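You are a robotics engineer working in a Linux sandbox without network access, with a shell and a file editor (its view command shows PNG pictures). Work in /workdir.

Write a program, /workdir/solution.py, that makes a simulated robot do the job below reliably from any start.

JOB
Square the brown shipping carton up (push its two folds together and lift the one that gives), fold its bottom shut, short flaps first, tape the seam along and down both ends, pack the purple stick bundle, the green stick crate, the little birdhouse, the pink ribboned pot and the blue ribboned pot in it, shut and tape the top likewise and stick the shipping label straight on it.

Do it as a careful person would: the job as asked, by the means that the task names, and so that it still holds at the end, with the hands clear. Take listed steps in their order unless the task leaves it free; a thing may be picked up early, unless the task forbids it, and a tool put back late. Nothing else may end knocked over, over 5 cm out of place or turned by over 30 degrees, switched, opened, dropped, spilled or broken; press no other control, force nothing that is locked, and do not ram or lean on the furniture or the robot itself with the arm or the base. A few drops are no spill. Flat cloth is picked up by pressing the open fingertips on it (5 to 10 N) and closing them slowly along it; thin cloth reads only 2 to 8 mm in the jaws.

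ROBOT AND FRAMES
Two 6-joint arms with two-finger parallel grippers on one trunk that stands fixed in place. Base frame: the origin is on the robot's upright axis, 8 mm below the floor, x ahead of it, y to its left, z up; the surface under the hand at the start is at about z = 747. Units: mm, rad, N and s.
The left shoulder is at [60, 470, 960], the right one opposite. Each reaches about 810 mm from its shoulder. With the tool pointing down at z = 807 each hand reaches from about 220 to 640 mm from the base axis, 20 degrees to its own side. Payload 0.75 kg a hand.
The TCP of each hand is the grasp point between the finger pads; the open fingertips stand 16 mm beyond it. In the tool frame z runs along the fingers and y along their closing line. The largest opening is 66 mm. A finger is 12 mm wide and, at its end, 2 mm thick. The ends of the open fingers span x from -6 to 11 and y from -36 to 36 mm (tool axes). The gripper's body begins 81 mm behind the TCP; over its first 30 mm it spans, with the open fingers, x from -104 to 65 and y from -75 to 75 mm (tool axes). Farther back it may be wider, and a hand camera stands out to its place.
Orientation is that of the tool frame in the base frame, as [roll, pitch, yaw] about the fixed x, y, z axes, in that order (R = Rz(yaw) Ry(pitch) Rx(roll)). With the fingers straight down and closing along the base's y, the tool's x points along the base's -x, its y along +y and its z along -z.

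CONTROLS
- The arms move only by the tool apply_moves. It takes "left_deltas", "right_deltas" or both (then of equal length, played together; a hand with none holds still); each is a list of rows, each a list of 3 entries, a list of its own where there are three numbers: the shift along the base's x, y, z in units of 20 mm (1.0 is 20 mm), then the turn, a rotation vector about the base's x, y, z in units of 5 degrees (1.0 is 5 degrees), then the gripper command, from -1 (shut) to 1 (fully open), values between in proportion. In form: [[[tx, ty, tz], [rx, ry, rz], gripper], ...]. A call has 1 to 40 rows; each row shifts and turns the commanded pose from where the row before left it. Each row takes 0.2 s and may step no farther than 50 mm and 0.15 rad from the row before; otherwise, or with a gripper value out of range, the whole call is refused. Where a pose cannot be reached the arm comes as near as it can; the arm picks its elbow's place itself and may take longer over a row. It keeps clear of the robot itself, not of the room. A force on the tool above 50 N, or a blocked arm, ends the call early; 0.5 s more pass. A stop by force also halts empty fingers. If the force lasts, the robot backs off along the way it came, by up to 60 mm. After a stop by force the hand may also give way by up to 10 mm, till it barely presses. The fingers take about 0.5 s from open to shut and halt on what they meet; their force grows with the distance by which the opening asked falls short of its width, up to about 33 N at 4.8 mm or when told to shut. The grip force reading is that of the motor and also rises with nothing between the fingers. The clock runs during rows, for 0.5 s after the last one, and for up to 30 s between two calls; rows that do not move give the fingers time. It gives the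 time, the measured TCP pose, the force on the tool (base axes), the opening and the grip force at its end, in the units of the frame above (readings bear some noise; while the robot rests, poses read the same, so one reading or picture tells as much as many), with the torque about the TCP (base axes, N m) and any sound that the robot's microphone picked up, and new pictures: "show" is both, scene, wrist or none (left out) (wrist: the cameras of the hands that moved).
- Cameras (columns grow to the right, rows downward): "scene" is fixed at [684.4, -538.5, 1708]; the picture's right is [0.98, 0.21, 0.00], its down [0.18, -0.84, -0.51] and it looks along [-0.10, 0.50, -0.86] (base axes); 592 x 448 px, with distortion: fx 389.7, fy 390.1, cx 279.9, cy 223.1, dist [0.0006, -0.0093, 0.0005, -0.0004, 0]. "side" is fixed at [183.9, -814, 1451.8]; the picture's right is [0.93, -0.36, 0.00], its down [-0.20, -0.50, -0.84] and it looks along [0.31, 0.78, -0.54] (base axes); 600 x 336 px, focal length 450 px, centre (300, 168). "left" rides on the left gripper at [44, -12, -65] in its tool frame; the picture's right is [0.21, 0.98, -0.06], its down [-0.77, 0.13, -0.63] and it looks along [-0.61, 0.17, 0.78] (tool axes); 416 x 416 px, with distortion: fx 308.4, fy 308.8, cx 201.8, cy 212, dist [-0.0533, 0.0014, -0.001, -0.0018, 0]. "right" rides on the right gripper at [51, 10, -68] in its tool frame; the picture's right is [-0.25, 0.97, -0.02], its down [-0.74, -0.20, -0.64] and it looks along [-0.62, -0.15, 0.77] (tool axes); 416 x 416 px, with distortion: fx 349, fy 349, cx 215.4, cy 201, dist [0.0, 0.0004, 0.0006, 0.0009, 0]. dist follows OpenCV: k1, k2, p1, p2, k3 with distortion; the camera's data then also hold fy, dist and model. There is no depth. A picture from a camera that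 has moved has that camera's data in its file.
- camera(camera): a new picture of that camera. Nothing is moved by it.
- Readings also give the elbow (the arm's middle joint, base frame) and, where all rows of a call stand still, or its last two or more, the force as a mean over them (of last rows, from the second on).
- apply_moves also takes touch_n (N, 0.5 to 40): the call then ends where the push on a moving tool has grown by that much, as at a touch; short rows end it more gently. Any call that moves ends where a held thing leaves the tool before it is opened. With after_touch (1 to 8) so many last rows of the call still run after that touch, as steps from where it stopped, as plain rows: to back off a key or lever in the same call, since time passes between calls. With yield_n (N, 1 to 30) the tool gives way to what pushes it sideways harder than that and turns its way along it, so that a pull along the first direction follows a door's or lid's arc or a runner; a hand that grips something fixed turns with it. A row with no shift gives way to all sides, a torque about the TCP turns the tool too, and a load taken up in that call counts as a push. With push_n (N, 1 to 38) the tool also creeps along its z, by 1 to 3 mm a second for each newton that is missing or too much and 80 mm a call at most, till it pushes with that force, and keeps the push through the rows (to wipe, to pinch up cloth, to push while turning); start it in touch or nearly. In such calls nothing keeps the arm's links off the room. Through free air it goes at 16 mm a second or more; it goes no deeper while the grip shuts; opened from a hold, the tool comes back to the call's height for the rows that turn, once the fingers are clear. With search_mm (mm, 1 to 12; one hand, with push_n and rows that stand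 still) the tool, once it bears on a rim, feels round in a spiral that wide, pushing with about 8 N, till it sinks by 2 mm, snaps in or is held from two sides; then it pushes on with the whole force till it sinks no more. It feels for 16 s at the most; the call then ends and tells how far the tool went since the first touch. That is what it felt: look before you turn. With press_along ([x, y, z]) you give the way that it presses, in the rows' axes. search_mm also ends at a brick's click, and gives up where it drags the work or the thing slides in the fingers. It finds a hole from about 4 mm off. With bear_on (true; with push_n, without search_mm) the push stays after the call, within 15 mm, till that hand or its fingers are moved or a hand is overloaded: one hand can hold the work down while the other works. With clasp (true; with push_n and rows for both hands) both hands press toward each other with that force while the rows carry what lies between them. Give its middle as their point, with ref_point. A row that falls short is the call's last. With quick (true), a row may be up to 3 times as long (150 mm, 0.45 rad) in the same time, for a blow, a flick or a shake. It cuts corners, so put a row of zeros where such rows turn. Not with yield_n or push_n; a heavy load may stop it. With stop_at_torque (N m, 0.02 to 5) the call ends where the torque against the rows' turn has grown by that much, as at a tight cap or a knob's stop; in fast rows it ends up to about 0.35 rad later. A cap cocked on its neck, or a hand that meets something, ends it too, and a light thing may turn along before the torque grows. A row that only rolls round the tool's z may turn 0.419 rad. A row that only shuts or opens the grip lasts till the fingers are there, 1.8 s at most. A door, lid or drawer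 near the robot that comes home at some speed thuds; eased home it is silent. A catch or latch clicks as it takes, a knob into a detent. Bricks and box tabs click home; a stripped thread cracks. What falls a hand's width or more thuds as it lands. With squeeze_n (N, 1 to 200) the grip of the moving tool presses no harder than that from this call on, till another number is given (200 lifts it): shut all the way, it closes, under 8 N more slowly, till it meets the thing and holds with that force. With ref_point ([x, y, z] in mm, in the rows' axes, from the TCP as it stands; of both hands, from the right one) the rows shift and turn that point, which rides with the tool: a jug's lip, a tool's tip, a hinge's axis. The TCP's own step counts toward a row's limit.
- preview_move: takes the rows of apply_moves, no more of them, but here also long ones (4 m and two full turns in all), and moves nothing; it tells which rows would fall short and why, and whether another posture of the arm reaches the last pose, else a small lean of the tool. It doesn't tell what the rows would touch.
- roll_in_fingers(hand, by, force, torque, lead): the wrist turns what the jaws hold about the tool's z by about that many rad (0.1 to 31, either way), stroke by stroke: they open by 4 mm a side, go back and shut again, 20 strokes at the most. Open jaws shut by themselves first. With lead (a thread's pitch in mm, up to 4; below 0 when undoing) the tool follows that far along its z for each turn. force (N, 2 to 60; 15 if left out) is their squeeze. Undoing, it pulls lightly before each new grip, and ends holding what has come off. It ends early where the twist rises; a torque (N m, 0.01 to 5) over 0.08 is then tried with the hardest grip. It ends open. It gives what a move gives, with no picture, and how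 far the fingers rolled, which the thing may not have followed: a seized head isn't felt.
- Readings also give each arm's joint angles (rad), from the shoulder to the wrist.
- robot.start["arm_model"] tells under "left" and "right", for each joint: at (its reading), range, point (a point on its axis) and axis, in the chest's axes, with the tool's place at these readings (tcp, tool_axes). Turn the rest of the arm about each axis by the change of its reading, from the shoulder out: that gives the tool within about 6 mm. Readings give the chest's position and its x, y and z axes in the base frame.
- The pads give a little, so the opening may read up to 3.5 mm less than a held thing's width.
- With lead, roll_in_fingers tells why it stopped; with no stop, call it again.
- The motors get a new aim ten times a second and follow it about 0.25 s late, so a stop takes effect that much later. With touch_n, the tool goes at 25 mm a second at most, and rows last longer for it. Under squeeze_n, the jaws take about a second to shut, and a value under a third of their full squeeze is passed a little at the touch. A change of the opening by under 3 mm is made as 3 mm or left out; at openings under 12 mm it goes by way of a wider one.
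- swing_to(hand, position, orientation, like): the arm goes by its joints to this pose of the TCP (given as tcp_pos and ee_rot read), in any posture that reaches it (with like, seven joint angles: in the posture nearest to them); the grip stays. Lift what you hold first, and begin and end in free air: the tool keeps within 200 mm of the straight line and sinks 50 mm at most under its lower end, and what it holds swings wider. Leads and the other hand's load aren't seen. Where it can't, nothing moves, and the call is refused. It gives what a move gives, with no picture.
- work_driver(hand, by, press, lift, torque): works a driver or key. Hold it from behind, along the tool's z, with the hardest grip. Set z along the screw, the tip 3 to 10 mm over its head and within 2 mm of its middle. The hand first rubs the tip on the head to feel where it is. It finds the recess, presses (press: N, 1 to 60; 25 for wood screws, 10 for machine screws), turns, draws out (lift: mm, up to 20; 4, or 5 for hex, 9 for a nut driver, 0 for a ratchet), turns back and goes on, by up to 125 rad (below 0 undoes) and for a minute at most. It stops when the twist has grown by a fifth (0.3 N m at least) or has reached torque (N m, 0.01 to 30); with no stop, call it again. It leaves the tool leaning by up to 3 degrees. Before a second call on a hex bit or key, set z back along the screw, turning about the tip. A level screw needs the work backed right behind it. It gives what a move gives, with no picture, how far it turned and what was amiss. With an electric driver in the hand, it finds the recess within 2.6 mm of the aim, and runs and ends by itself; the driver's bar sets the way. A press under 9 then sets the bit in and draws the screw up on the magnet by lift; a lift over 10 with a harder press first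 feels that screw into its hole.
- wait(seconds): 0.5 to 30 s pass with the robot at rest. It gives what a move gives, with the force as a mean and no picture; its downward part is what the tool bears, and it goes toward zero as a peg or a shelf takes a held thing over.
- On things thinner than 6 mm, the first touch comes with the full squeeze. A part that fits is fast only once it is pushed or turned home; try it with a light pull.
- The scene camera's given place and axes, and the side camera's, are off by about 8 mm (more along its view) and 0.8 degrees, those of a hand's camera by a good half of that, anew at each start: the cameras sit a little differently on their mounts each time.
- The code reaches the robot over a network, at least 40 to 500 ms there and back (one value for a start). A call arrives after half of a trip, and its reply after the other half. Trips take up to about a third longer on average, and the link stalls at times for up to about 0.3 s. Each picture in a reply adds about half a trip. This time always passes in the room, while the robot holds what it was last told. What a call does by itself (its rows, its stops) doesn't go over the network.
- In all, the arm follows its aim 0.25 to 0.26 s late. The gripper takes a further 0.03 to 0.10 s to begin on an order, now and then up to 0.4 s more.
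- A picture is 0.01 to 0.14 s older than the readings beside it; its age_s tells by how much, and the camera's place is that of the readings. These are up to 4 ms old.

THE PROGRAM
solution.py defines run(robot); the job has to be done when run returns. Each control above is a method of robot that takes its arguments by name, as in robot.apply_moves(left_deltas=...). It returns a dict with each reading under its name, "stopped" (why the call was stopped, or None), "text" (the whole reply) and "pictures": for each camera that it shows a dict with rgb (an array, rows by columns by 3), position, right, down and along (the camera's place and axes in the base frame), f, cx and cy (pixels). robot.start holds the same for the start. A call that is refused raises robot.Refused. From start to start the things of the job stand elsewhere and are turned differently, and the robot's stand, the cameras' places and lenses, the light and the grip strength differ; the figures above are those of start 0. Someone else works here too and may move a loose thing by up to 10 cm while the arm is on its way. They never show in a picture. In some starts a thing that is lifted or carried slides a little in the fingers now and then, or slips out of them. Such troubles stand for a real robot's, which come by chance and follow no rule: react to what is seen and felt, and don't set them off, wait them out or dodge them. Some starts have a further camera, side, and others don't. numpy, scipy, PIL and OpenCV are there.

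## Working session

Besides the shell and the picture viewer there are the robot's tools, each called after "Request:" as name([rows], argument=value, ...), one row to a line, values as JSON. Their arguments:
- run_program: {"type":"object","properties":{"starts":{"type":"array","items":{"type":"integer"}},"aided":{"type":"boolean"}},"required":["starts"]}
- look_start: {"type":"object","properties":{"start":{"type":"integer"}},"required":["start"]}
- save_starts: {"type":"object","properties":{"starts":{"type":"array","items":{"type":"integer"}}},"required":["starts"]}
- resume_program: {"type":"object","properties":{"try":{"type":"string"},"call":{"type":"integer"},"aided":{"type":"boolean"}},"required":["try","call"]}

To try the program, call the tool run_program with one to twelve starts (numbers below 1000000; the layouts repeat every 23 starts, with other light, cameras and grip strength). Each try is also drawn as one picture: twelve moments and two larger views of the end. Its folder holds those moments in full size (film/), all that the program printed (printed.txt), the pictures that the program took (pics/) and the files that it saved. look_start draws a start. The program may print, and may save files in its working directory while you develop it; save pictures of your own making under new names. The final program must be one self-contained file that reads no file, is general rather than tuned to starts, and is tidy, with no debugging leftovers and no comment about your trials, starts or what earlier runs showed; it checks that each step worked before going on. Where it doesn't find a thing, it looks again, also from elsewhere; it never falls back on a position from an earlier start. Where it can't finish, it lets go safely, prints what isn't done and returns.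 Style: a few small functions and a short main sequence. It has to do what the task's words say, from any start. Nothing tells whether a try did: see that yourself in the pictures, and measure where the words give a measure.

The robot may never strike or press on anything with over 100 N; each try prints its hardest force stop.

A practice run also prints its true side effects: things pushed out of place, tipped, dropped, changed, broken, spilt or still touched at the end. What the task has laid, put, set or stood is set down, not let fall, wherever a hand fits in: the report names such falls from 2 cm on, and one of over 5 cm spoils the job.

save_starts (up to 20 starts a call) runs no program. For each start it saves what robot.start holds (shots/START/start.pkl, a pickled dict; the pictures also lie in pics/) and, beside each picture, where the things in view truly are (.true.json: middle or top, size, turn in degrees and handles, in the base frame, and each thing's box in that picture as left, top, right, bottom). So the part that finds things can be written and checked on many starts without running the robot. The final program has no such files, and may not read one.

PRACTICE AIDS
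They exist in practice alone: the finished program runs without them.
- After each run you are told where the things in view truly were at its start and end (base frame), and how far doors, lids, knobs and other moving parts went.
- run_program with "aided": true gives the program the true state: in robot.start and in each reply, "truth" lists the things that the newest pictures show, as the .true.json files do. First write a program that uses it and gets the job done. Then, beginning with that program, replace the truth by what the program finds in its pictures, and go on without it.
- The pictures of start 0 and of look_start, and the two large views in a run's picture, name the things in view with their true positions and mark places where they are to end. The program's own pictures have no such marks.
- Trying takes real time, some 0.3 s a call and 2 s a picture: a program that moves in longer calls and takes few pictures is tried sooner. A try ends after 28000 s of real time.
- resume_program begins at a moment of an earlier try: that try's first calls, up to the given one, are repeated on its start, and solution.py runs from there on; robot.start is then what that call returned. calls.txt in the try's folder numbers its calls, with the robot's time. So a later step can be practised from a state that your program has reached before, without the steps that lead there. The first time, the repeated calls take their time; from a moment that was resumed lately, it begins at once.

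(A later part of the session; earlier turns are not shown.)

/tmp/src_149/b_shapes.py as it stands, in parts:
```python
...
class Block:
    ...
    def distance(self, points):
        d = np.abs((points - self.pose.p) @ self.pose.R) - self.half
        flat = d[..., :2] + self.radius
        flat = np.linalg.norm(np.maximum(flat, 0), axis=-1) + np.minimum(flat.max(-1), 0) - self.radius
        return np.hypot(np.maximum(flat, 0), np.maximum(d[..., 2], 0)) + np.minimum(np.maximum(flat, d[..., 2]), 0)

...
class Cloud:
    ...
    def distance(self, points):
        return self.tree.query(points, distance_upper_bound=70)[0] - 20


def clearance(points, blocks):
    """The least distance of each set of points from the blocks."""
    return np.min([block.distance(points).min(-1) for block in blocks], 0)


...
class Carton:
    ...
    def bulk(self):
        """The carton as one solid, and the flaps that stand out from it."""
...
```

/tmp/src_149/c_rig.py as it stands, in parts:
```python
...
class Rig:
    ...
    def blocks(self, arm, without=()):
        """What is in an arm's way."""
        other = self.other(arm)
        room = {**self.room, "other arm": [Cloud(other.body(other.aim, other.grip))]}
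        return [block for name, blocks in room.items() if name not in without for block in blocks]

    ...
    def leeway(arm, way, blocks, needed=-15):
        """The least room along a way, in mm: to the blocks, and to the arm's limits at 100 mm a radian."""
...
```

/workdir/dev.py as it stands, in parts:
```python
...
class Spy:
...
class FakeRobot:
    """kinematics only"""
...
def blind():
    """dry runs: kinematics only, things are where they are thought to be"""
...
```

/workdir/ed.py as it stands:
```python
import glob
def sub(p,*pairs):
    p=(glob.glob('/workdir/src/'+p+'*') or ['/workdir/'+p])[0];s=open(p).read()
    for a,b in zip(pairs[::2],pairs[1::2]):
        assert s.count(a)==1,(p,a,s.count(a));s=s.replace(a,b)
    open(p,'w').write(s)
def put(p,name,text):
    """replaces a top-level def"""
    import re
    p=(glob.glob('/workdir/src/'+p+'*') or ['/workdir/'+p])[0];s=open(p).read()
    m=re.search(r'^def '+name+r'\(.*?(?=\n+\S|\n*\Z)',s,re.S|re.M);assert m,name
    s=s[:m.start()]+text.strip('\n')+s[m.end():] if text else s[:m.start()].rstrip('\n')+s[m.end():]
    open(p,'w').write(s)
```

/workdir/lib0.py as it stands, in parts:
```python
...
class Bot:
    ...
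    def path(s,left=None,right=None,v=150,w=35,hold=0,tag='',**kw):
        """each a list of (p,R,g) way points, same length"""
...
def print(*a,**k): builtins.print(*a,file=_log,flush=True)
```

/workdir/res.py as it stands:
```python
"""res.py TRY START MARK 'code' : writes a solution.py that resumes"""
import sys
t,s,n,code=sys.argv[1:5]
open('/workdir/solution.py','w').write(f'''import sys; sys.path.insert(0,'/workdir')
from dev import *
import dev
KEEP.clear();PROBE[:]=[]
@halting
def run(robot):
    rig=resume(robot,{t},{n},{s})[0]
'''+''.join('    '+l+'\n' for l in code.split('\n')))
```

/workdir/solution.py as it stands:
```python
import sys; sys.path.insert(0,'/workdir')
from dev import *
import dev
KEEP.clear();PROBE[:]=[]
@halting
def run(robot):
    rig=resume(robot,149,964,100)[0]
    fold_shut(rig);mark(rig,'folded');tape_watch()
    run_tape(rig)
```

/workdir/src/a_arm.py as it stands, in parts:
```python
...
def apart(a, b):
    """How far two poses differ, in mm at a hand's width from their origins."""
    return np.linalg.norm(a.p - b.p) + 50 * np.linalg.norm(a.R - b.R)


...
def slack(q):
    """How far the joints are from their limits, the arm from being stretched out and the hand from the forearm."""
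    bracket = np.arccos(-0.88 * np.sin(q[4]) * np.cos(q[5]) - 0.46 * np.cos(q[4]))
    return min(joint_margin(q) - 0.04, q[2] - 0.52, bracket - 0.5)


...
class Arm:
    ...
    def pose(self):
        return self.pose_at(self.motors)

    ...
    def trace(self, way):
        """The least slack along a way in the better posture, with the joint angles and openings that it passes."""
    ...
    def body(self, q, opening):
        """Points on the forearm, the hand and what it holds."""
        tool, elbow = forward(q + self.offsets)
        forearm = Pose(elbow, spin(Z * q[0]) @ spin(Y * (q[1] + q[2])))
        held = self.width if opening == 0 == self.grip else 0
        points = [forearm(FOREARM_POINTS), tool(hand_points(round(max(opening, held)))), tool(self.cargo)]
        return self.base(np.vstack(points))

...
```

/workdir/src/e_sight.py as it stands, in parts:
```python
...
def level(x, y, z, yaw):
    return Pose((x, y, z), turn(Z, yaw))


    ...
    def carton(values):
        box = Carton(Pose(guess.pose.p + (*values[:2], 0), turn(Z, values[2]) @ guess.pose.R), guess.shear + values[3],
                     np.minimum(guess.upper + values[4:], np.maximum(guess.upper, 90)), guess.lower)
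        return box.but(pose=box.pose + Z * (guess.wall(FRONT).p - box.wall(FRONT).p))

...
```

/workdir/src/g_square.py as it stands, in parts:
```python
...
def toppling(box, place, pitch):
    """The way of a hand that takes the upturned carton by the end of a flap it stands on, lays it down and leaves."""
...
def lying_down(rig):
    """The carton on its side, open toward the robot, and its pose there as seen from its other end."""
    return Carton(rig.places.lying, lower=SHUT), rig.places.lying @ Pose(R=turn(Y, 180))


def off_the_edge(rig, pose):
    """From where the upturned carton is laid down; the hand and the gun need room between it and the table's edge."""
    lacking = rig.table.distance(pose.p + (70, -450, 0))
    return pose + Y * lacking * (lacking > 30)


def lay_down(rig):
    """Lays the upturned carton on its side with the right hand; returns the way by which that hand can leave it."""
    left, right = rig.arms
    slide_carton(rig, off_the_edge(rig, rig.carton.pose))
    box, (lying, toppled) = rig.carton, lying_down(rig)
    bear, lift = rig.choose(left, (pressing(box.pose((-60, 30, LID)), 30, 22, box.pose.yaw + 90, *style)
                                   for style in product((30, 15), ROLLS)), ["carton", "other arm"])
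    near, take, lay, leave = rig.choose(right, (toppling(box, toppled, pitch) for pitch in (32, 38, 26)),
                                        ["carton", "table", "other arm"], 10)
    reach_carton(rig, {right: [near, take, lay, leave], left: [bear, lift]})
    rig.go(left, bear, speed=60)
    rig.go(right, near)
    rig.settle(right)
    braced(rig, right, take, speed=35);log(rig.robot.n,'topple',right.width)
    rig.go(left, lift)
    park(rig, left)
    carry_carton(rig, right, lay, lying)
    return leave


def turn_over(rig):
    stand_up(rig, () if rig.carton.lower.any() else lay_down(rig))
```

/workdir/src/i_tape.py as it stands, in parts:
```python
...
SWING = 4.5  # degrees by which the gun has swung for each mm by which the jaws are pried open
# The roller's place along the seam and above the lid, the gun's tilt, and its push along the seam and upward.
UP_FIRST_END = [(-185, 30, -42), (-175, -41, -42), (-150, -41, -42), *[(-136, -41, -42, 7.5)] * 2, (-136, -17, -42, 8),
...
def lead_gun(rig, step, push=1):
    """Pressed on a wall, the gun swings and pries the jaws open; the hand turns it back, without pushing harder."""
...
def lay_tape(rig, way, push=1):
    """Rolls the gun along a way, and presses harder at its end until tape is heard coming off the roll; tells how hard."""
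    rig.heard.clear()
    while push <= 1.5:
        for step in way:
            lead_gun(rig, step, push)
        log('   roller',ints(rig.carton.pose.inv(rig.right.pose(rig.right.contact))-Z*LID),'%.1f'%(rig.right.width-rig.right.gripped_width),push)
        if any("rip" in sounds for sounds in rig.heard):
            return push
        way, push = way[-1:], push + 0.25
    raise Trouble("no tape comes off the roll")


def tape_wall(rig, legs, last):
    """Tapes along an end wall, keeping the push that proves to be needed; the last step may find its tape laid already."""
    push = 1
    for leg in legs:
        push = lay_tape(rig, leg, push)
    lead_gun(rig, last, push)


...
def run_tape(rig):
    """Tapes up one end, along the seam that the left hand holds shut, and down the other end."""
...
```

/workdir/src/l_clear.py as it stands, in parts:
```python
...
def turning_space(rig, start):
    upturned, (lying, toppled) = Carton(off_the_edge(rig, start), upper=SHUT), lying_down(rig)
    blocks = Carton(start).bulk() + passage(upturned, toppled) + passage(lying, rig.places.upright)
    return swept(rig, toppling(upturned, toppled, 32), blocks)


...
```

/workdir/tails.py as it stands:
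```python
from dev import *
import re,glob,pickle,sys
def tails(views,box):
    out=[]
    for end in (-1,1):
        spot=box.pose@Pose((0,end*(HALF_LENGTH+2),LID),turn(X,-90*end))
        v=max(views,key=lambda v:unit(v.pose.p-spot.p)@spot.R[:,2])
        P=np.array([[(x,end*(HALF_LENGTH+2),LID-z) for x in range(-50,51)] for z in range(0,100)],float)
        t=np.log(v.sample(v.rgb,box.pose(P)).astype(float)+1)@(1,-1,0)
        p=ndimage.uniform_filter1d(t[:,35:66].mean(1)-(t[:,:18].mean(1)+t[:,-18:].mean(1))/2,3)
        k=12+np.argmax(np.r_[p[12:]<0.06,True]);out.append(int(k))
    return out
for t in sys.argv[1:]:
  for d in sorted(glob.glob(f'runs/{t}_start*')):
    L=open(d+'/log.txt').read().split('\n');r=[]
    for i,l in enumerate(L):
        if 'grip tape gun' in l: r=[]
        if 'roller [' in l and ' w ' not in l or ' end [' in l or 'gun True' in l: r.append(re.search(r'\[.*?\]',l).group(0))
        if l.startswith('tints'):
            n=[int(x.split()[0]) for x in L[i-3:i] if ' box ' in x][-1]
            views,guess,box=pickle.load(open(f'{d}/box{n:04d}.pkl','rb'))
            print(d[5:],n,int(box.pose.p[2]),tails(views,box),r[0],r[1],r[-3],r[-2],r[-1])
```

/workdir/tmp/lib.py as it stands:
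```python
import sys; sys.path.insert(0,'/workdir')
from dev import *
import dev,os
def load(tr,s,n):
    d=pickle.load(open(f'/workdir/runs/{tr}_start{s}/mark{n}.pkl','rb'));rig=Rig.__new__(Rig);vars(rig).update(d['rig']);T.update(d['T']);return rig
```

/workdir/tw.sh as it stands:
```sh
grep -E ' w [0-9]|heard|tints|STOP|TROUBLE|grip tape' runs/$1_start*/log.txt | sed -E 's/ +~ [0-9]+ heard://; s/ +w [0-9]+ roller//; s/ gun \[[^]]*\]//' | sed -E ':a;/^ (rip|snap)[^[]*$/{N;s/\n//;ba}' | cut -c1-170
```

```bash
cd /workdir && grep -v unsettled runs/155_start95/log.txt | sed -E 's/ \[[^]]*\] e/ e/g' | cut -c1-150 | sed -n '8,60p'; python3 res.py 149 100 964 "job(rig,7,8)"
```

```text
386 near 0.95
   P 387 e[-2 0 1] F[4 -5 2] w2 | e[2 0 0] F[0 -2 0] w2 | gap inf
   pinch 2.4 2.4
   P 388 e[-3 2 -1] F[-3 4 -3] w15 | e[1 -1 -2] F[-8 -6 -4] w16 | gap 45
   P 389 e[-3 3 1] F[-1 0 -8] w16 | e[0 0 -1] F[-8 -6 -4] w16 | gap inf
   P 390 e[-3 3 4] F[2 -2 4] w66 | e[0 0 -1] F[-6 -5 -4] w16 | gap inf
   P 391 e[1 1 -3] F[-22 6 -5] w66 | e[0 0 -1] F[-6 -5 -3] w16 | gap inf
   P 392 e[2 0 -1] F[8 -1 -4] w66 | e[0 0 -1] F[-7 -5 -4] w16 | gap inf
   P 393 e[0 0 0] F[14 -4 -1] w66 | e[0 0 -1] F[-7 -6 -3] w16 | gap inf
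   P 394 e[-1 -1 0] F[19 -6 1] w66 | e[0 0 -1] F[-6 -5 -4] w16 | gap inf
   P 396 e[-1 1 0] F[15 -6 5] w66 | e[0 0 -1] F[-6 -5 -4] w16 | gap inf
   P 397 e[0 1 -2] F[-11 6 -6] w66 | e[0 0 -1] F[-7 -6 -4] w16 | gap inf
   P 398 e[0 -1 0] F[-12 6 -8] w66 | e[0 0 -1] F[-7 -4 -3] w16 | gap inf
   P 399 e[0 0 0] F[-11 5 -6] w66 | e[0 0 -1] F[-8 -6 -4] w16 | gap inf
400 box [377 -30 887] moved [-3 -2] -3 shear 0 [-2 55 -2 95] 0.96 2
     true lbf=52 rbf=96 lsr=7 bw=92 walls off [1 -1 -1] [1 -2 -1] [-1 0 -1] [-1 -2 -1]
   P 401 e[0 3 -2] F[1 1 4] w56 | e[0 0 -1] F[-7 -5 -3] w16 | gap inf
   P 402 e[-1 -2 0] F[-6 8 -1] w56 | e[0 0 -1] F[-7 -4 -4] w16 | gap inf
   P 403 e[0 -1 2] F[10 -10 0] w56 | e[0 0 -1] F[-6 -5 -4] w16 | gap inf
   P 404 e[1 2 -2] F[1 -2 3] w56 | e[0 0 -1] F[-7 -5 -4] w16 | gap inf
   P 405 e[0 0 -3] F[-8 8 -4] w56 | e[0 0 -1] F[-6 -5 -4] w16 | gap inf
!! STOP call 406 stopped in row 31 (left hand): the held thing left the tool; the commanded pose is now the measured one
   P 407 e[1 5 -1] F[1 13 17] w6 | e[0 -2 -1] F[15 12 5] w16 | gap inf
   P 408 e[-1 4 -2] F[-3 11 20] w6 | e[3 -2 -3] F[0 1 -6] w16 | gap inf
   P 409 e[-1 4 -2] F[-3 11 18] w6 | e[0 -1 -3] F[2 -1 5] w0 | gap inf
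   P 411 e[-1 4 -2] F[-3 11 18] w6 | e[-1 0 1] F[0 1 -9] w0 | gap inf
   P 412 e[-1 4 -2] F[-3 11 18] w6 | e[-1 0 1] F[0 2 -8] w0 | gap inf
   P 413 e[-1 4 -2] F[-2 12 19] w6 | e[0 0 -1] F[2 1 6] w0 | gap inf
   P 414 e[-1 3 -2] F[-4 11 18] w6 | e[-1 0 -1] F[-11 -11 -4] w0 | gap inf
   P 415 e[0 4 -2] F[-2 13 19] w6 | e[-1 -1 -2] F[-14 -14 -2] w0 | gap inf
   P 416 e[2 6 -2] F[1 19 19] w6 | e[-3 -1 0] F[-15 -17 2] w0 | gap inf
   P 417 e[1 4 -2] F[-1 17 20] w6 | e[-2 0 -3] F[-13 -12 2] w0 | gap inf
   P 418 e[1 4 -2] F[-3 16 20] w6 | e[-3 -1 -3] F[-13 -12 3] w0 | gap inf
   P 419 e[1 4 -2] F[-4 16 19] w6 | e[-3 0 -4] F[-7 -6 8] w0 | gap 68
   P 420 e[2 5 -2] F[-6 13 20] w6 | e[-4 0 1] F[-7 -3 15] w0 | gap 65
   P 421 e[2 5 -2] F[-6 13 19] w6 | e[-4 0 1] F[1 1 25] w0 | gap 64
   P 422 e[0 0 2] F[-2 3 -2] w20 | e[-3 0 1] F[1 5 24] w0 | gap inf
   P 423 e[-1 -2 2] F[-3 -1 -8] w66 | e[-3 0 1] F[1 6 25] w0 | gap 49
   P 424 e[-1 -1 2] F[1 0 -9] w66 | e[-3 0 1] F[2 6 25] w0 | gap 58
   P 425 e[-6 -3 0] F[9 -8 0] w66 | e[-4 1 1] F[-6 -1 21] w0 | gap 41
   P 426 e[-7 -2 -2] F[5 -2 10] w66 | e[-3 0 1] F[-6 1 21] w0 | gap 31
   P 427 e[-5 0 -9] F[5 1 10] w66 | e[-3 0 1] F[-3 0 20] w0 | gap 28
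   P 428 e[-7 1 -12] F[2 -1 11] w66 | e[-3 1 1] F[2 6 22] w0 | gap 27
   P 429 e[-6 -1 0] F[4 -4 17] w66 | e[-3 0 1] F[-1 4 23] w0 | gap 26
   P 430 e[-4 1 1] F[-5 10 22] w66 | e[-4 1 1] F[2 5 23] w0 | gap 24
   P 431 e[-4 1 2] F[-6 10 25] w66 | e[3 -2 -1] F[0 1 -8] w0 | gap 34
   P 432 e[-4 1 2] F[-6 10 25] w66 | e[0 0 1] F[-17 -2 -3] w66 | gap inf
   P 433 e[-4 1 2] F[-6 10 24] w66 | e[0 0 1] F[-15 -3 -1] w66 | gap inf
   P 435 e[-4 1 2] F[-6 10 25] w66 | e[0 0 -1] F[16 4 3] w66 | gap inf
   P 436 e[-4 1 2] F[-7 8 25] w66 | e[0 0 -1] F[15 4 3] w66 | gap inf
437 box [383 -33 887] moved [6 -3] 4 shear 0 [90 90 88 90] 0.99 2
     true bbf=90 lbf=90 fbf=90 rbf=90 lsr=7 btf=2 bw=92 walls off [1 -4 -1] [3 -5 -1] [0 -1 -1] [2 -2 -1]
```

Request:
resume_program(try="149_start100", call=964, aided=true)

```text
start 100: the program ran to its end; ended at 2727 s after 325 calls; force stops 0; side effects: none; picture: runs/156_start100/film.png
truly, at the start (base frame, mm): brown shipping carton middle [468.0, 18.0, 741.0], turned -109.0 degrees; purple stick bundle middle [356.0, 221.0, 751.0], turned -153.0 degrees; brown shipping carton inside top [426.0, 33.0, 827.0], turned -109.0 degrees; green stick crate middle [577.0, 159.0, 755.0], turned 60.0 degrees; little birdhouse middle [522.0, 293.0, 770.0], turned -19.0 degrees; pink ribboned pot middle [514.0, 184.0, 769.0], turned -129.0 degrees; blue ribboned pot middle [291.0, 123.0, 769.0], turned -174.0 degrees; shipping label middle [684.0, -391.0, 814.0], turned -89.0 degrees; brown shipping carton back bottom flap middle [323.0, -111.0, 751.0], turned to 0.0 degrees (shut 90.0, open 0.0); brown shipping carton right bottom flap middle [315.0, -145.0, 744.0], turned to -0.0 degrees (shut 90.0, open 0.0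); brown shipping carton back wall middle [411.0, -142.0, 751.0], turned to 178.0 degrees (shut 90.0, open 0.0); brown shipping carton right wall middle [400.0, -176.0, 744.0], turned to 2.0 degrees (shut 90.0, open 0.0); brown shipping carton front bottom flap middle [379.0, 49.0, 741.0], turned to 0.0 degrees (shut 90.0, open 0.0); brown shipping carton left bottom flap middle [395.0, 81.0, 748.0], turned to 0.0 degrees (shut 90.0, open 0.0); brown shipping carton back top flap middle [500.0, -174.0, 751.0], turned to 0.0 degrees (shut 90.0, open 0.0); brown shipping carton left wall middle [480.0, 51.0, 748.0], turned to 2.0 degrees (shut 90.0, open 0.0)
truly, at the end (base frame, mm): brown shipping carton middle [450.0, 17.0, 791.0], turned -40.0 degrees; purple stick bundle middle [428.0, -91.0, 758.0], turned -56.0 degrees; brown shipping carton inside top [394.0, -49.0, 747.0], turned -40.0 degrees; green stick crate middle [326.0, -15.0, 762.0], turned -27.0 degrees; little birdhouse middle [404.0, 8.0, 776.0], turned 50.0 degrees; pink ribboned pot middle [474.0, -67.0, 777.0], turned -84.0 degrees; blue ribboned pot middle [357.0, -78.0, 775.0], turned -153.0 degrees; shipping label middle [684.0, -391.0, 814.0], turned -89.0 degrees; brown shipping carton left top flap middle [335.0, 1.0, 838.0], turned to 90.0 degrees (shut 90.0, open 0.0); brown shipping carton back top flap middle [367.0, -84.0, 842.0], turned to 90.2 degrees (shut 90.0, open 0.0); brown shipping carton back wall middle [339.0, -117.0, 791.0], turned to 90.8 degrees (shut 90.0, open 0.0); brown shipping carton left wall middle [301.0, 29.0, 791.0], turned to 89.2 degrees (shut 90.0, open 0.0); brown shipping carton right top flap middle [454.0, -101.0, 838.0], turned to 90.0 degrees (shut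 90.0, open 0.0); brown shipping carton front top flap middle [422.0, -16.0, 842.0], turned to 90.3 degrees (shut 90.0, open 0.0); brown shipping carton right wall middle [487.0, -129.0, 791.0], turned to 89.2 degrees (shut 90.0, open 0.0); brown shipping carton left bottom flap middle [335.0, 1.0, 744.0], turned to 89.7 degrees (shut 90.0, open 0.0)
truly, parts that move: brown shipping carton back bottom flap turns from 90 (shut) to 0 (open) degrees: 0 at the start, -4.1 to 90.3 on the way, 90 at the end; brown shipping carton right bottom flap turns from 90 (shut) to 0 (open) degrees: -0 at the start, -0.4 to 96.6 on the way, 89.7 at the end; brown shipping carton back wall turns from 90 (shut) to 0 (open) degrees: 178 at the start, 90.7 to 178 on the way, 90.8 at the end; brown shipping carton right wall turns from 90 (shut) to 0 (open) degrees: 2 at the start, 2 to 89.2 on the way, 89.2 at the end; brown shipping carton front bottom flap turns from 90 (shut) to 0 (open) degrees: 0 at the start, 0 to 90.3 on the way, 90 at the end; brown shipping carton left bottom flap turns from 90 (shut) to 0 (open) degrees: 0 at the start, -0.2 to 98.6 on the way, 89.7 at the end; brown shipping carton back top flap turns from 90 (shut) to 0 (open) degrees: 0 at the start, -81.5 to 90.3 on the way, 90.2 at the end; brown shipping carton left wall turns from 90 (shut) to 0 (open) degrees: 2 at the start, 2 to 89.3 on the way, 89.2 at the end
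```

```bash
cd /workdir && grep -v unsettled runs/156_start100/log.txt | cut -c1-150
```

```text
974 near 0.90
1003 box [373 -41 796] moved [0 2] -0 shear 0 [-4 -34 -8 -39] 0.96 4
     true bbf=90 lbf=90 fbf=90 rbf=90 lsr=7 btf=-7 ltf=-33 ftf=-4 rtf=-39 bw=92 walls off [2 -1 0] [0 2 0] [2 1 0] [1 0 0]
1011 near 0.93
   pinch 2.6 2.7
1024 box [380 -50 796] moved [2 -2] -1 shear 0 [-5 55 -7 95] 0.97 2
     true bbf=90 lbf=90 fbf=90 rbf=90 lsr=7 btf=-7 ltf=49 ftf=-4 rtf=94 bw=92 walls off [3 -1 0] [-1 4 0] [1 2 0] [1 1 0]
1064 box [393 -50 796] moved [13 0] 7 shear 0 [90 90 90 90] 0.99 2
     true bbf=90 lbf=90 fbf=90 rbf=90 lsr=7 btf=90 ltf=90 ftf=90 rtf=90 bw=91 walls off [1 -1 0] [0 1 0] [0 0 0]
1070 saw tape gun [487 -390 772] -18 0.90 err [2 0]
   lag [-0.2 -1.6 -2.7]
1076 grip tape gun right 21.8
   true roller [19 -187 31]
   sag -16 0.94
      gun True centre [-1 0 -4] dip -5 swing -0
  ~ 1092 heard: rip, snap, rip
   roller [1 -125 -28] 1.6 1
   roller [1 -125 -2] 1.6 1
   roller [3 -126 1] 1.6 1.25
  ~ 1096 heard: snap, rip
   roller [3 -124 2] 1.7 1.5
  ~ 1097 heard: rip
  ~ 1101 heard: rip
  ~ 1103 heard: rip, rip, rip
   roller [-2 -40 13] 0.6 1
  ~ 1104 heard: rip, rip
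   roller [-3 29 12] 0.6 1
  ~ 1106 heard: rip
  ~ 1116 heard: rip, rip
  ~ 1117 heard: rip
   roller [0 155 6] 0.0 1
   roller [1 124 -15] 2.5 1
  ~ 1122 heard: snap, rip
   roller [0 125 8] 3.0 1.25
   roller [0 120 -20] 3.0
  ~ 1126 heard: snap
      gun True centre [5 3 -5] dip -5 swing -3
back [-9 0] 0
1142 saw tape gun [471 -361 772] -8 0.88 err [2 2]
1161 box [394 -51 796] moved [1 0] -0 shear 0 [90 90 87 90] 0.96 4
     true bbf=90 lbf=90 fbf=90 rbf=90 lsr=7 btf=90 ltf=90 ftf=90 rtf=90 bw=91 walls off [2 -2 0] [0 1 0] [0 -1 0] [1 1 0]
tints [18 19 19 15 13 13 4]
TROUBLE the tape does not cover the seam and both ends ['seal9', 'tape_seam138', 'expect23']
== mark 1162 trouble
1191 box [394 -50 796] moved [0 0] 0 shear 0 [90 90 88 90] 0.98 4
     true bbf=90 lbf=90 fbf=90 rbf=90 lsr=7 btf=90 ltf=90 ftf=90 rtf=90 bw=91 walls off [2 -2 0] [0 1 0] [0 0 0] [1 1 0]
1201 saw tape gun [471 -361 772] -8 0.90 err [2 2]
   lag [ 0.8  0.4 -0.9]
1204 grip tape gun right 21.8
   true roller [13 -185 29]
   sag -12 0.94
      gun True centre [0 0 -4] dip -3 swing -0
  ~ 1221 heard: rip, snap, rip
   roller [2 -124 -30] 1.5 1
   roller [2 -124 -2] 1.6 1
  ~ 1224 heard: snap, rip
   roller [2 -124 -1] 1.7 1.25
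  ~ 1230 heard: rip
  ~ 1231 heard: rip, rip, rip
   roller [-3 -44 12] 0.6 1
  ~ 1232 heard: rip, rip
   roller [-4 27 12] 0.6 1
  ~ 1240 heard: rip, rip, rip
  ~ 1241 heard: rip
   roller [-1 157 6] 0.0 1
   roller [0 126 -14] 2.1 1
   roller [-1 126 7] 3.2 1.25
  ~ 1247 heard: rip
   roller [-1 125 7] 3.2 1.5
  ~ 1248 heard: rip, snap, rip
   roller [1 115 -19] 3.9
  ~ 1251 heard: snap
      gun True centre [6 3 -6] dip -4 swing -3
back [-9 0] 0
1270 saw tape gun [474 -362 772] -8 0.87 err [3 1]
1289 box [393 -50 796] moved [0 1] 0 shear 0 [90 90 88 90] 0.97 4
     true bbf=90 lbf=90 fbf=90 rbf=90 lsr=7 btf=90 ltf=90 ftf=90 rtf=90 bw=91 walls off [1 -1 0] [0 1 0] [1 1 0] [1 0 0]
tints [18 18 17 16 14 14 15]
== mark 1289 7 shutting and taping its top 818s clock 2726
```

```bash
cd /workdir && python3 tails.py 156; python3 res.py 149 100 964 "fold_shut(rig);mark(rig,'folded');tape_watch()
run_tape(rig)"; grep -h "grip tape" runs/149_start*/log.txt | head -0; for d in runs/149_start*; do echo $d $(grep "   roller" $d/log.txt | awk '{print $NF}' | tr '\n' ' '); done
```

```text
156_start100 1161 795 [100, 12] [19 -187 31] [-1 0 -4] [0 125 8] [0 120 -20] [5 3 -5]
156_start100 1289 795 [100, 100] [13 -185 29] [0 0 -4] [-1 125 7] [1 115 -19] [6 3 -6]
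runs/149_start100 2.0 2.0 2.3 1.0 1.0 0.0 2.3 2.3 2.0 2.0 2.0 0.8 0.8 0.2 2.8 2.6 2.0 2.0 2.0 2.1 0.8 0.8 0.0 2.8 3.6 3.7 1.9 1.9 0.0 0.0
runs/149_start101 1.2 1.4 0.0 0.0 0.0 0.9 1.2 0.0 0.0 -0.2 0.6
runs/149_start102 1.2 1.3 0.5 0.5 0.0 1.2 1.3 0.5 0.5 0.0
runs/149_start103 0.0 0.2 0.0 0.0 0.0 0.0 0.0 0.2 0.4 0.0 0.0 0.0 0.0 0.2
runs/149_start107 0.0 0.0 0.0 0.0 0.0 0.0 0.0 0.0 0.0 0.0 0.0 0.0 0.0 0.0 0.0 0.0 0.0 0.0 0.0 0.0 0.0 0.0 0.0 0.0 0.0 0.0 0.0 0.0
runs/149_start108 0.0 0.0 0.0 0.0 0.0 0.0 0.0 0.0 0.0 0.0 0.0 0.0 0.0 0.0 0.0 0.4 0.0 0.0 0.0 0.0 0.8
runs/149_start82 0.0 0.0 0.0 0.0 0.0 0.0 0.0 0.0 0.2 0.0 0.0 0.0 0.0 0.0 0.0 0.5 0.0 0.0 0.0 0.0 0.5
runs/149_start93 0.4 0.4 0.0 0.0 0.0 0.2 0.4 0.4 0.6 0.0 0.0 0.0 0.0 0.9
runs/149_start95
runs/149_start97 0.0 0.5 0.0 0.0 0.0 0.0 0.0 0.7 0.7 0.0 0.0 0.0 0.4 0.8
runs/149_start98 1.1 1.1 0.0 0.0 0.0 1.1 1.1 1.5 1.5 0.3 0.3 0.0 1.1 1.1
runs/149_start99 0.7 0.7 0.0 0.0 0.0 0.7 0.7 1.1 1.1 0.0 0.0 0.0 0.7 1.4
```

Request:
resume_program(try="149_start100", call=964, aided=true)

```text
start 100: the program ran to its end; ended at 2374 s after 188 calls; force stops 0; side effects: pc carton front top is still touched; pc gun is still touched; picture: runs/157_start100/film.png
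truly, at the start (base frame, mm): brown shipping carton middle [468.0, 18.0, 741.0], turned -109.0 degrees; purple stick bundle middle [356.0, 221.0, 751.0], turned -153.0 degrees; brown shipping carton inside top [426.0, 33.0, 827.0], turned -109.0 degrees; green stick crate middle [577.0, 159.0, 755.0], turned 60.0 degrees; little birdhouse middle [522.0, 293.0, 770.0], turned -19.0 degrees; pink ribboned pot middle [514.0, 184.0, 769.0], turned -129.0 degrees; blue ribboned pot middle [291.0, 123.0, 769.0], turned -174.0 degrees; shipping label middle [684.0, -391.0, 814.0], turned -89.0 degrees; brown shipping carton back bottom flap middle [323.0, -111.0, 751.0], turned to 0.0 degrees (shut 90.0, open 0.0); brown shipping carton right bottom flap middle [315.0, -145.0, 744.0], turned to -0.0 degrees (shut 90.0, open 0.0); brown shipping carton back wall middle [411.0, -142.0, 751.0], turned to 178.0 degrees (shut 90.0, open 0.0); brown shipping carton right wall middle [400.0, -176.0, 744.0], turned to 2.0 degrees (shut 90.0, open 0.0); brown shipping carton front bottom flap middle [379.0, 49.0, 741.0], turned to 0.0 degrees (shut 90.0, open 0.0); brown shipping carton left bottom flap middle [395.0, 81.0, 748.0], turned to 0.0 degrees (shut 90.0, open 0.0); brown shipping carton back top flap middle [500.0, -174.0, 751.0], turned to 0.0 degrees (shut 90.0, open 0.0); brown shipping carton left wall middle [480.0, 51.0, 748.0], turned to 2.0 degrees (shut 90.0, open 0.0)
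truly, at the end (base frame, mm): brown shipping carton middle [451.0, 20.0, 791.0], turned -39.0 degrees; purple stick bundle middle [432.0, -89.0, 758.0], turned -55.0 degrees; brown shipping carton inside top [396.0, -47.0, 747.0], turned -39.0 degrees; green stick crate middle [328.0, -15.0, 762.0], turned -25.0 degrees; little birdhouse middle [405.0, 11.0, 776.0], turned 51.0 degrees; pink ribboned pot middle [477.0, -64.0, 777.0], turned -83.0 degrees; blue ribboned pot middle [360.0, -78.0, 775.0], turned -152.0 degrees; shipping label middle [684.0, -391.0, 814.0], turned -89.0 degrees; brown shipping carton front top flap middle [423.0, -13.0, 842.0], turned to 90.3 degrees (shut 90.0, open 0.0); red tape gun middle [540.0, -161.0, 1042.0], turned 145.0 degrees; brown shipping carton left top flap middle [336.0, 1.0, 838.0], turned to 90.0 degrees (shut 90.0, open 0.0); brown shipping carton left wall middle [302.0, 28.0, 791.0], turned to 89.1 degrees (shut 90.0, open 0.0); brown shipping carton back top flap middle [371.0, -83.0, 842.0], turned to 90.2 degrees (shut 90.0, open 0.0); brown shipping carton front bottom flap middle [423.0, -14.0, 741.0], turned to 90.0 degrees (shut 90.0, open 0.0); brown shipping carton left bottom flap middle [336.0, 1.0, 744.0], turned to 89.7 degrees (shut 90.0, open 0.0); brown shipping carton right top flap middle [458.0, -98.0, 838.0], turned to 90.0 degrees (shut 90.0, open 0.0)
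truly, parts that move: brown shipping carton back bottom flap turns from 90 (shut) to 0 (open) degrees: 0 at the start, 0 to 90 on the way, 90 at the end; brown shipping carton right bottom flap turns from 90 (shut) to 0 (open) degrees: -0 at the start, -0 to 89.7 on the way, 89.7 at the end; brown shipping carton back wall turns from 90 (shut) to 0 (open) degrees: 178 at the start, 90.8 to 178 on the way, 90.8 at the end; brown shipping carton right wall turns from 90 (shut) to 0 (open) degrees: 2 at the start, 2 to 89.2 on the way, 89.2 at the end; brown shipping carton front bottom flap turns from 90 (shut) to 0 (open) degrees: 0 at the start, 0 to 90.1 on the way, 90 at the end; brown shipping carton left bottom flap turns from 90 (shut) to 0 (open) degrees: 0 at the start, 0 to 89.8 on the way, 89.7 at the end; brown shipping carton back top flap turns from 90 (shut) to 0 (open) degrees: 0 at the start, -40.2 to 90.3 on the way, 90.2 at the end; brown shipping carton left wall turns from 90 (shut) to 0 (open) degrees: 2 at the start, 2 to 89.2 on the way, 89.1 at the end
```

```bash
cd /workdir && sh tw.sh 157; grep mark runs/157_start100/log.txt
```

```text
1077 grip tape gun right 21.8
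 [1 -186 28] dip -5 sw -0 W 21.8 23.6 true [4 -184 27]
 [3 -173 -44] dip -6 sw 0 W 21.8 22.5 true [6 -172 -46]
 [1 -149 -43] dip -5 sw -0 W 21.8 23.4 true [2 -147 -44]
 rip, snap, rip [2 -126 -41] dip -4 sw 7 W 23.1 22.8 true [1 -137 -58]
 [2 -125 -28] dip -4 sw 8 W 23.5 23.0 true [2 -137 -52]
 [3 -126 2] dip -5 sw 8 W 23.5 23.0 true [3 -137 -21]
 snap, rip [3 -126 2] dip -5 sw 8 W 23.5 23.2 true [4 -136 -21]
 [4 -125 20] dip -5 sw 8 W 23.5 22.8 true [5 -136 1]
 [2 -126 27] dip -6 sw 0 W 21.8 22.8 true [6 -124 24]
 [2 -132 27] dip -5 sw 0 W 21.8 22.9 true [3 -130 22]
 [1 -109 25] dip -5 sw 0 W 21.8 23.3 true [3 -108 20]
 rip [4 -109 15] dip -5 sw -1 W 21.8 22.9 true [6 -106 13]
 [2 -109 12] dip -5 sw -3 W 22.1 22.9 true [3 -101 13]
 rip, rip, rip [-2 -38 13] dip -5 sw -4 W 22.4 23.1 true [1 -28 13]
 rip, rip [-3 27 12] dip -5 sw -4 W 22.4 22.7 true [0 39 13]
 rip, rip [1 82 14] dip -5 sw -0 W 21.8 23.1 true [2 80 13]
 rip [0 122 7] dip -4 sw 4 W 22.4 22.6 true [0 110 14]
 [1 139 3] dip -5 sw -1 W 21.8 22.7 true [3 139 2]
 [-1 157 5] dip -5 sw -1 W 21.8 23.4 true [3 154 5]
 [1 151 -14] dip -4 sw -2 W 21.8 23.1 true [2 149 -15]
 [0 126 -16] dip -5 sw -10 W 24.1 22.8 true [3 137 -38]
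 [0 126 8] dip -5 sw -13 W 24.8 23.2 true [3 137 -24]
 rip [0 126 8] dip -5 sw -13 W 24.8 23.1 true [3 137 -24]
 rip, snap, rip [0 115 -22] dip -4 sw -15 W 25.5 22.9 true [3 137 -56]
 [2 147 -32] dip -4 sw -12 W 24.4 23.3 true [2 170 -52]
 [-1 155 24] dip -4 sw -6 W 22.8 23.4 true [-2 167 16]
 snap [2 160 81] dip -4 sw -3 W 22.0 22.5 true [1 164 75]
== mark 1064 folded
```

```bash
cd /workdir && cat > tmp/e3.py <<'EOF'
import sys; sys.path.insert(0,'/workdir')
from ed import *
sub('i_','    lead_gun(rig, last, push)','    lead_gun(rig, last, HARDEST if push > 1 else 1)',
'while push <= 1.5:','while push <= HARDEST:',
'# The roller\'s place along','HARDEST = 1.5  # times the usual push\n# The roller\'s place along')
EOF
python3 tmp/e3.py; cat > tmp/q5.py <<'EOF'
from lib import *
blind()
out=[]
dev.log=lambda *a:0
for (x,y,yaw) in [(385,-31,45),(397,-37,51),(405,-40,55),(415,-31,58),(390,-20,38),(372,-45,50),(390,60,50),(400,70,55)]:
    o=[]
    for what in ('tape','turn'):
        rig=load(149,103,423);rig.robot=Spy(FakeRobot(0));rig.heard=[]
        rig.carton=rig.carton.but(pose=level(x,y,rig.carton.pose.p[2],yaw));rig.room['carton']=rig.carton.bulk()
        dev.off_the_edge=lambda rig,p:p
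        L=[];old=Rig.choose
        def choose(self,arm,ways,without=(),*a):
            w=old(self,arm,ways,without,*a);n=sys._getframe(1).f_code.co_name
            if n in('lay_down','steady','down_last_end'): L.append(n[:3]+arm.name[0]+str(round(self.leeway(arm,w,self.blocks(arm,without)))))
            return w
        Rig.choose=choose
        try:
            if what=='tape':
                if y<0: run_tape(rig)
            else: del rig.room['tape gun'];turn_over(rig)
        except Trouble as e: L.append('TROUBLE '+str(e))
        Rig.choose=old;o+=L
    print(x,y,yaw,*o,flush=True)
EOF
cd tmp; python3 q5.py
```

```text
Traceback (most recent call last):
  File "/workdir/tmp/q5.py", line 20, in <module>
    else: del rig.room['tape gun'];turn_over(rig)
                                   ~~~~~~~~~^^^^^
  File "/workdir/src/g_square.py", line 181, in turn_over
    stand_up(rig, () if rig.carton.lower.any() else lay_down(rig))
    ~~~~~~~~^^^^^^^^^^^^^^^^^^^^^^^^^^^^^^^^^^^^^^^^^^^^^^^^^^^^^^
  File "/workdir/src/g_square.py", line 137, in stand_up
    see_carton(rig, rig.carton, rig.arms, (box.shear != 0, 1, 1, 1, 1))
    ~~~~~~~~~~^^^^^^^^^^^^^^^^^^^^^^^^^^^^^^^^^^^^^^^^^^^^^^^^^^^^^^^^^
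  File "/workdir/src/e_sight.py", line 234, in see_carton
    views = view_carton(rig, guess, arms)
  File "/workdir/src/e_sight.py", line 228, in view_carton
    return [view for arm, (ahead, aside) in product(arms, ((120, 220), (-80, 250))) for view in look(
                                                                                                ~~~~^
        rig, arm, middle, [middle + (ahead - drop, (aside + drop / 2) * arm.side, 300 - drop) for drop in drops])]
        ^^^^^^^^^^^^^^^^^^^^^^^^^^^^^^^^^^^^^^^^^^^^^^^^^^^^^^^^^^^^^^^^^^^^^^^^^^^^^^^^^^^^^^^^^^^^^^^^^^^^^^^^^
  File "/workdir/src/d_camera.py", line 59, in look
    way = rig.choose(arm, ([Step(eye @ arm.camera.mount.inv, arm.idle_grip)] for eye in eyes), enough=20, least=12)
TypeError: choose() got an unexpected keyword argument 'enough'
```

```bash
cd /workdir/tmp; sed -i 's/without=(),\*a):/without=(),*a,**k):/; s/without,\*a);/without,*a,**k);/' q5.py; python3 q5.py
```

```text
385 -31 45 stel30 dowr29 dowr29 stel29 layl30 layr16
397 -37 51 stel30 dowr29 dowr29 stel29 layl30 layr9
405 -40 55 stel30 dowr29 dowr29 stel29 layl30 layr-4
415 -31 58 stel29 dowr29 dowr29 stel29 layl30 TROUBLE the right arm has no room for its work
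390 -20 38 stel30 dowr29 dowr29 stel29 layl30 layr24
372 -45 50 stel30 dowr29 dowr29 stel29 layl30 layr13
390 60 50 layl30 layr-3
400 70 55 layl30 TROUBLE the right arm has no room for its work
```

```bash
cd /workdir/tmp; cat > q6.py <<'EOF'
from lib import *
rig=load(149,103,423);r=rig.right;del rig.room['tape gun']
for (x,y,yaw) in [(385,-31,45),(397,-37,51),(405,-40,55),(415,-31,58),(380,60,41),(380,70,45),(390,60,50),(400,70,55)]:
    box=rig.carton.but(pose=level(x,y,rig.carton.pose.p[2],yaw));lying,toppled=lying_down(rig);o=[]
    for pitch in (26,32,38,45,52):
        w=toppling(box,toppled,pitch);least,rows=r.trace(w)
        k=int(np.argmin([slack(q) for q,_ in rows]))
        pts=np.vstack([r.body(*row) for row in rows])
        c={n:clearance(pts,b) for n,b in rig.room.items() if n not in('carton',)};t=c.pop('table');n=min(c,key=c.get)
        o.append(f"{pitch}: {100*least:.0f}@{k} e{np.degrees(rows[k][0][2]):.0f} w{np.degrees(rows[k][0][4]):.0f} {n[:3]}{c[n]:.0f} t{t:.0f}")
    print(x,y,yaw,*o,sep=' | ')
EOF
python3 q6.py
```

```text
385 | -31 | 45 | 26: 10@5 e69 w94 lab28 t5 | 32: 16@5 e72 w89 lab45 t17 | 38: 22@5 e75 w84 lab65 t19 | 45: 29@5 e79 w78 lab73 t20 | 52: 22@42 e96 w111 lab82 t20
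397 | -37 | 51 | 26: -7@5 e48 w105 lab7 t5 | 32: 1@5 e53 w100 lab19 t17 | 38: 9@5 e58 w94 lab35 t19 | 45: 16@5 e63 w88 lab45 t20 | 52: 23@43 e96 w111 lab57 t20
405 | -40 | 55 | 26: -28@5 e22 w116 lab-3 t5 | 32: -14@5 e35 w109 lab12 t17 | 38: -4@5 e43 w103 lab18 t19 | 45: 6@5 e50 w96 lab30 t20 | 52: 14@5 e57 w89 lab40 t20
415 | -31 | 58 | 26: -38@7 e11 w119 lab-2 t5 | 32: -34@6 e11 w118 lab5 t17 | 38: -33@0 e11 w124 lab12 t19 | 45: -12@5 e29 w106 lab15 t20 | 52: 1@5 e41 w97 lab19 t20
380 | 60 | 41 | 26: 8@5 e68 w86 lab50 t5 | 32: 14@5 e70 w82 lab63 t17 | 38: 20@5 e72 w77 lab81 t19 | 45: 25@5 e75 w73 lab99 t20 | 52: 22@40 e96 w111 lab118 t20
380 | 70 | 45 | 26: -1@5 e55 w92 lab30 t5 | 32: 5@5 e58 w87 lab47 t17 | 38: 11@5 e61 w83 lab67 t19 | 45: 17@5 e64 w78 lab88 t20 | 52: 22@40 e96 w111 lab108 t20
390 | 60 | 50 | 26: -20@5 e32 w103 lab12 t5 | 32: -11@5 e39 w98 lab31 t17 | 38: -3@5 e44 w93 lab48 t19 | 45: 5@5 e50 w88 lab70 t20 | 52: 12@5 e54 w83 lab82 t20
400 | 70 | 55 | 26: -38@7 e11 w108 lab20 t7 | 32: -34@7 e11 w107 lab38 t17 | 38: -33@0 e11 w115 lab49 t19 | 45: -33@0 e11 w113 lab67 t20 | 52: -33@0 e11 w112 lab73 t20
```

```bash
cd /workdir && cat > tmp/e4.py <<'EOF'
import sys; sys.path.insert(0,'/workdir')
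from ed import *
sub('g_','for pitch in (32, 38, 26)','for pitch in (32, 38, 44, 26)')
put('g_','off_the_edge','''
def toppling_place(rig, pose):
    """From where a carton at this pose is laid down; the hand and the gun need room between it and the table's edge."""
    place = rig.places.upturned + Y * max(rig.table.distance(rig.places.upturned.p + (70, -450, 0)), 0)
    return place if apart(pose, place) > 40 else pose
''')
sub('g_','off_the_edge(rig, rig.carton.pose)','toppling_place(rig, rig.carton.pose)')
sub('l_','off_the_edge(rig, start)','toppling_place(rig, start)')
EOF
python3 tmp/e4.py; python3 res.py 149 103 423 "force_watch(lambda rig:rig.left.force.any())
old=dev.toppling;dev.toppling=lambda b,p,pitch:old(b,p,44)
slide_carton(rig, level(400,10,rig.carton.pose.p[2],54))
job(rig,5,6)"
```

```text
(no output)
```

Request:
resume_program(try="149_start103", call=423, aided=true)

```text
start 103: the program ran to its end; ended at 1245 s after 91 calls; force stops 0; side effects: none; picture: runs/158_start103/film.png
truly, at the start (base frame, mm): brown shipping carton middle [464.0, 150.0, 738.0], turned -89.0 degrees; purple stick bundle middle [642.0, 385.0, 748.0], turned 125.0 degrees; brown shipping carton inside top [420.0, 150.0, 825.0], turned -89.0 degrees; green stick crate middle [304.0, 442.0, 752.0], turned -94.0 degrees; little birdhouse middle [466.0, 471.0, 767.0], turned -131.0 degrees; pink ribboned pot middle [507.0, 379.0, 767.0], turned -117.0 degrees; blue ribboned pot middle [675.0, 169.0, 767.0], turned -46.0 degrees; shipping label middle [673.0, -260.0, 811.0], turned -89.0 degrees; brown shipping carton back bottom flap middle [374.0, -21.0, 748.0], turned to 0.0 degrees (shut 90.0, open 0.0); brown shipping carton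 right bottom flap middle [379.0, -56.0, 741.0], turned to -0.0 degrees (shut 90.0, open 0.0); brown shipping carton front bottom flap middle [370.0, 148.0, 738.0], turned to 0.0 degrees (shut 90.0, open 0.0); brown shipping carton left bottom flap middle [374.0, 184.0, 745.0], turned to 0.0 degrees (shut 90.0, open 0.0); brown shipping carton back wall middle [468.0, -19.0, 748.0], turned to 178.0 degrees (shut 90.0, open 0.0); brown shipping carton right wall middle [468.0, -55.0, 741.0], turned to 2.0 degrees (shut 90.0, open 0.0); brown shipping carton left wall middle [463.0, 186.0, 745.0], turned to 2.0 degrees (shut 90.0, open 0.0); brown shipping carton back top flap middle [562.0, -17.0, 748.0], turned to 0.0 degrees (shut 90.0, open 0.0)
truly, at the end (base frame, mm): brown shipping carton middle [422.0, 23.0, 789.0], turned -47.0 degrees; purple stick bundle middle [642.0, 385.0, 748.0], turned 125.0 degrees; brown shipping carton inside top [358.0, -35.0, 744.0], turned -47.0 degrees; green stick crate middle [304.0, 442.0, 752.0], turned -94.0 degrees; little birdhouse middle [466.0, 471.0, 767.0], turned -131.0 degrees; pink ribboned pot middle [507.0, 379.0, 767.0], turned -117.0 degrees; blue ribboned pot middle [675.0, 169.0, 767.0], turned -46.0 degrees; shipping label middle [673.0, -260.0, 811.0], turned -89.0 degrees; brown shipping carton left top flap middle [277.0, 52.0, 879.0], turned to -0.0 degrees (shut 90.0, open 0.0); brown shipping carton back top flap middle [299.0, -99.0, 882.0], turned to 1.1 degrees (shut 90.0, open 0.0); brown shipping carton front top flap middle [423.0, 24.0, 882.0], turned to -1.4 degrees (shut 90.0, open 0.0); brown shipping carton right top flap middle [442.0, -127.0, 879.0], turned to 1.4 degrees (shut 90.0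, open 0.0); brown shipping carton left wall middle [277.0, 52.0, 789.0], turned to 87.7 degrees (shut 90.0, open 0.0); brown shipping carton back wall middle [299.0, -99.0, 789.0], turned to 92.3 degrees (shut 90.0, open 0.0); brown shipping carton right wall middle [443.0, -127.0, 789.0], turned to 87.7 degrees (shut 90.0, open 0.0); brown shipping carton left bottom flap middle [308.0, 21.0, 742.0], turned to 89.8 degrees (shut 90.0, open 0.0)
truly, parts that move: brown shipping carton back bottom flap turns from 90 (shut) to 0 (open) degrees: 0 at the start, 0 to 90.3 on the way, 90.1 at the end; brown shipping carton right bottom flap turns from 90 (shut) to 0 (open) degrees: -0 at the start, -0 to 90 on the way, 89.9 at the end; brown shipping carton front bottom flap turns from 90 (shut) to 0 (open) degrees: 0 at the start, 0 to 90.2 on the way, 90.1 at the end; brown shipping carton left bottom flap turns from 90 (shut) to 0 (open) degrees: 0 at the start, 0 to 90 on the way, 89.8 at the end; brown shipping carton back wall turns from 90 (shut) to 0 (open) degrees: 178 at the start, 92.2 to 178 on the way, 92.3 at the end; brown shipping carton right wall turns from 90 (shut) to 0 (open) degrees: 2 at the start, 2 to 87.8 on the way, 87.7 at the end; brown shipping carton left wall turns from 90 (shut) to 0 (open) degrees: 2 at the start, 2 to 87.8 on the way, 87.7 at the end; brown shipping carton back top flap turns from 90 (shut) to 0 (open) degrees: 0 at the start, 0 to 1.8 on the way, 1.1 at the end
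```

```bash
cd /workdir && grep -v unsettled runs/158_start103/log.txt | sed -E 's/ \[[^]]*\] e/ e/g' | cut -c1-150
```

```text
430 near 0.90
448 box [399 8 872] moved [-1 -2] -2 shear 0 [86 90 85 89] 0.96 4
     true bbf=90 lbf=90 fbf=90 rbf=90 lsr=7 bw=92 walls off [5 -4 -1] [-1 0 -1] [3 -1 -1] [2 -3 -1]
455 near 0.97
469 box [378 57 872] moved [-2 -3] 5 shear 0 [87 90 87 89] 0.97 4
     true bbf=90 lbf=90 fbf=90 rbf=90 lsr=7 btf=2 bw=92 walls off [4 -5 -1] [-1 0 -1] [1 -2 -1] [1 -3 -1]
477 near 0.96
   P 478 e[-1 -1 -2] F[9 -16 28] w30 | e[0 1 0] F[1 0 -7] w30 | gap inf
   P 479 e[-1 -1 -2] F[8 -17 29] w30 | e[1 1 0] F[-14 -9 6] w30 | gap inf
   P 480 e[0 1 -1] F[4 -12 32] w30 | e[15 -14 -2] F[26 -4 -9] w30 | gap inf
   P 481 e[-1 1 -1] F[2 -5 30] w30 | e[15 -14 -2] F[17 -8 -8] w30 | gap inf
   P 482 e[-1 1 -1] F[3 -4 30] w30 | e[15 -14 -2] F[17 -8 -4] w2 | gap inf
   P 483 e[-1 1 -1] F[2 -4 30] w30 | e[15 -14 -2] F[18 -9 -4] w2 | gap inf
   P 484 e[-1 1 -1] F[2 -5 29] w30 | e[15 -14 -2] F[17 -9 -4] w2 | gap inf
   P 485 e[-1 1 -1] F[2 -3 31] w30 | e[15 -14 -2] F[18 -8 -4] w2 | gap inf
   P 486 e[-1 1 -2] F[2 -3 30] w30 | e[15 -14 -1] F[24 -3 -3] w2 | gap inf
486 topple 2.2
492 near 0.95
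493 flap 3.8
514 box [357 -33 788] moved [-21 15] -0 shear 0 [-1 2 0 2] 0.97 4
     true bbf=90 lbf=90 fbf=90 rbf=90 lsr=7 bw=92 walls off [2 -1 -1] [0 1 -1] [3 1 -1] [0 -2 -1]
== mark 514 5 turning it over 151s clock 1245
```

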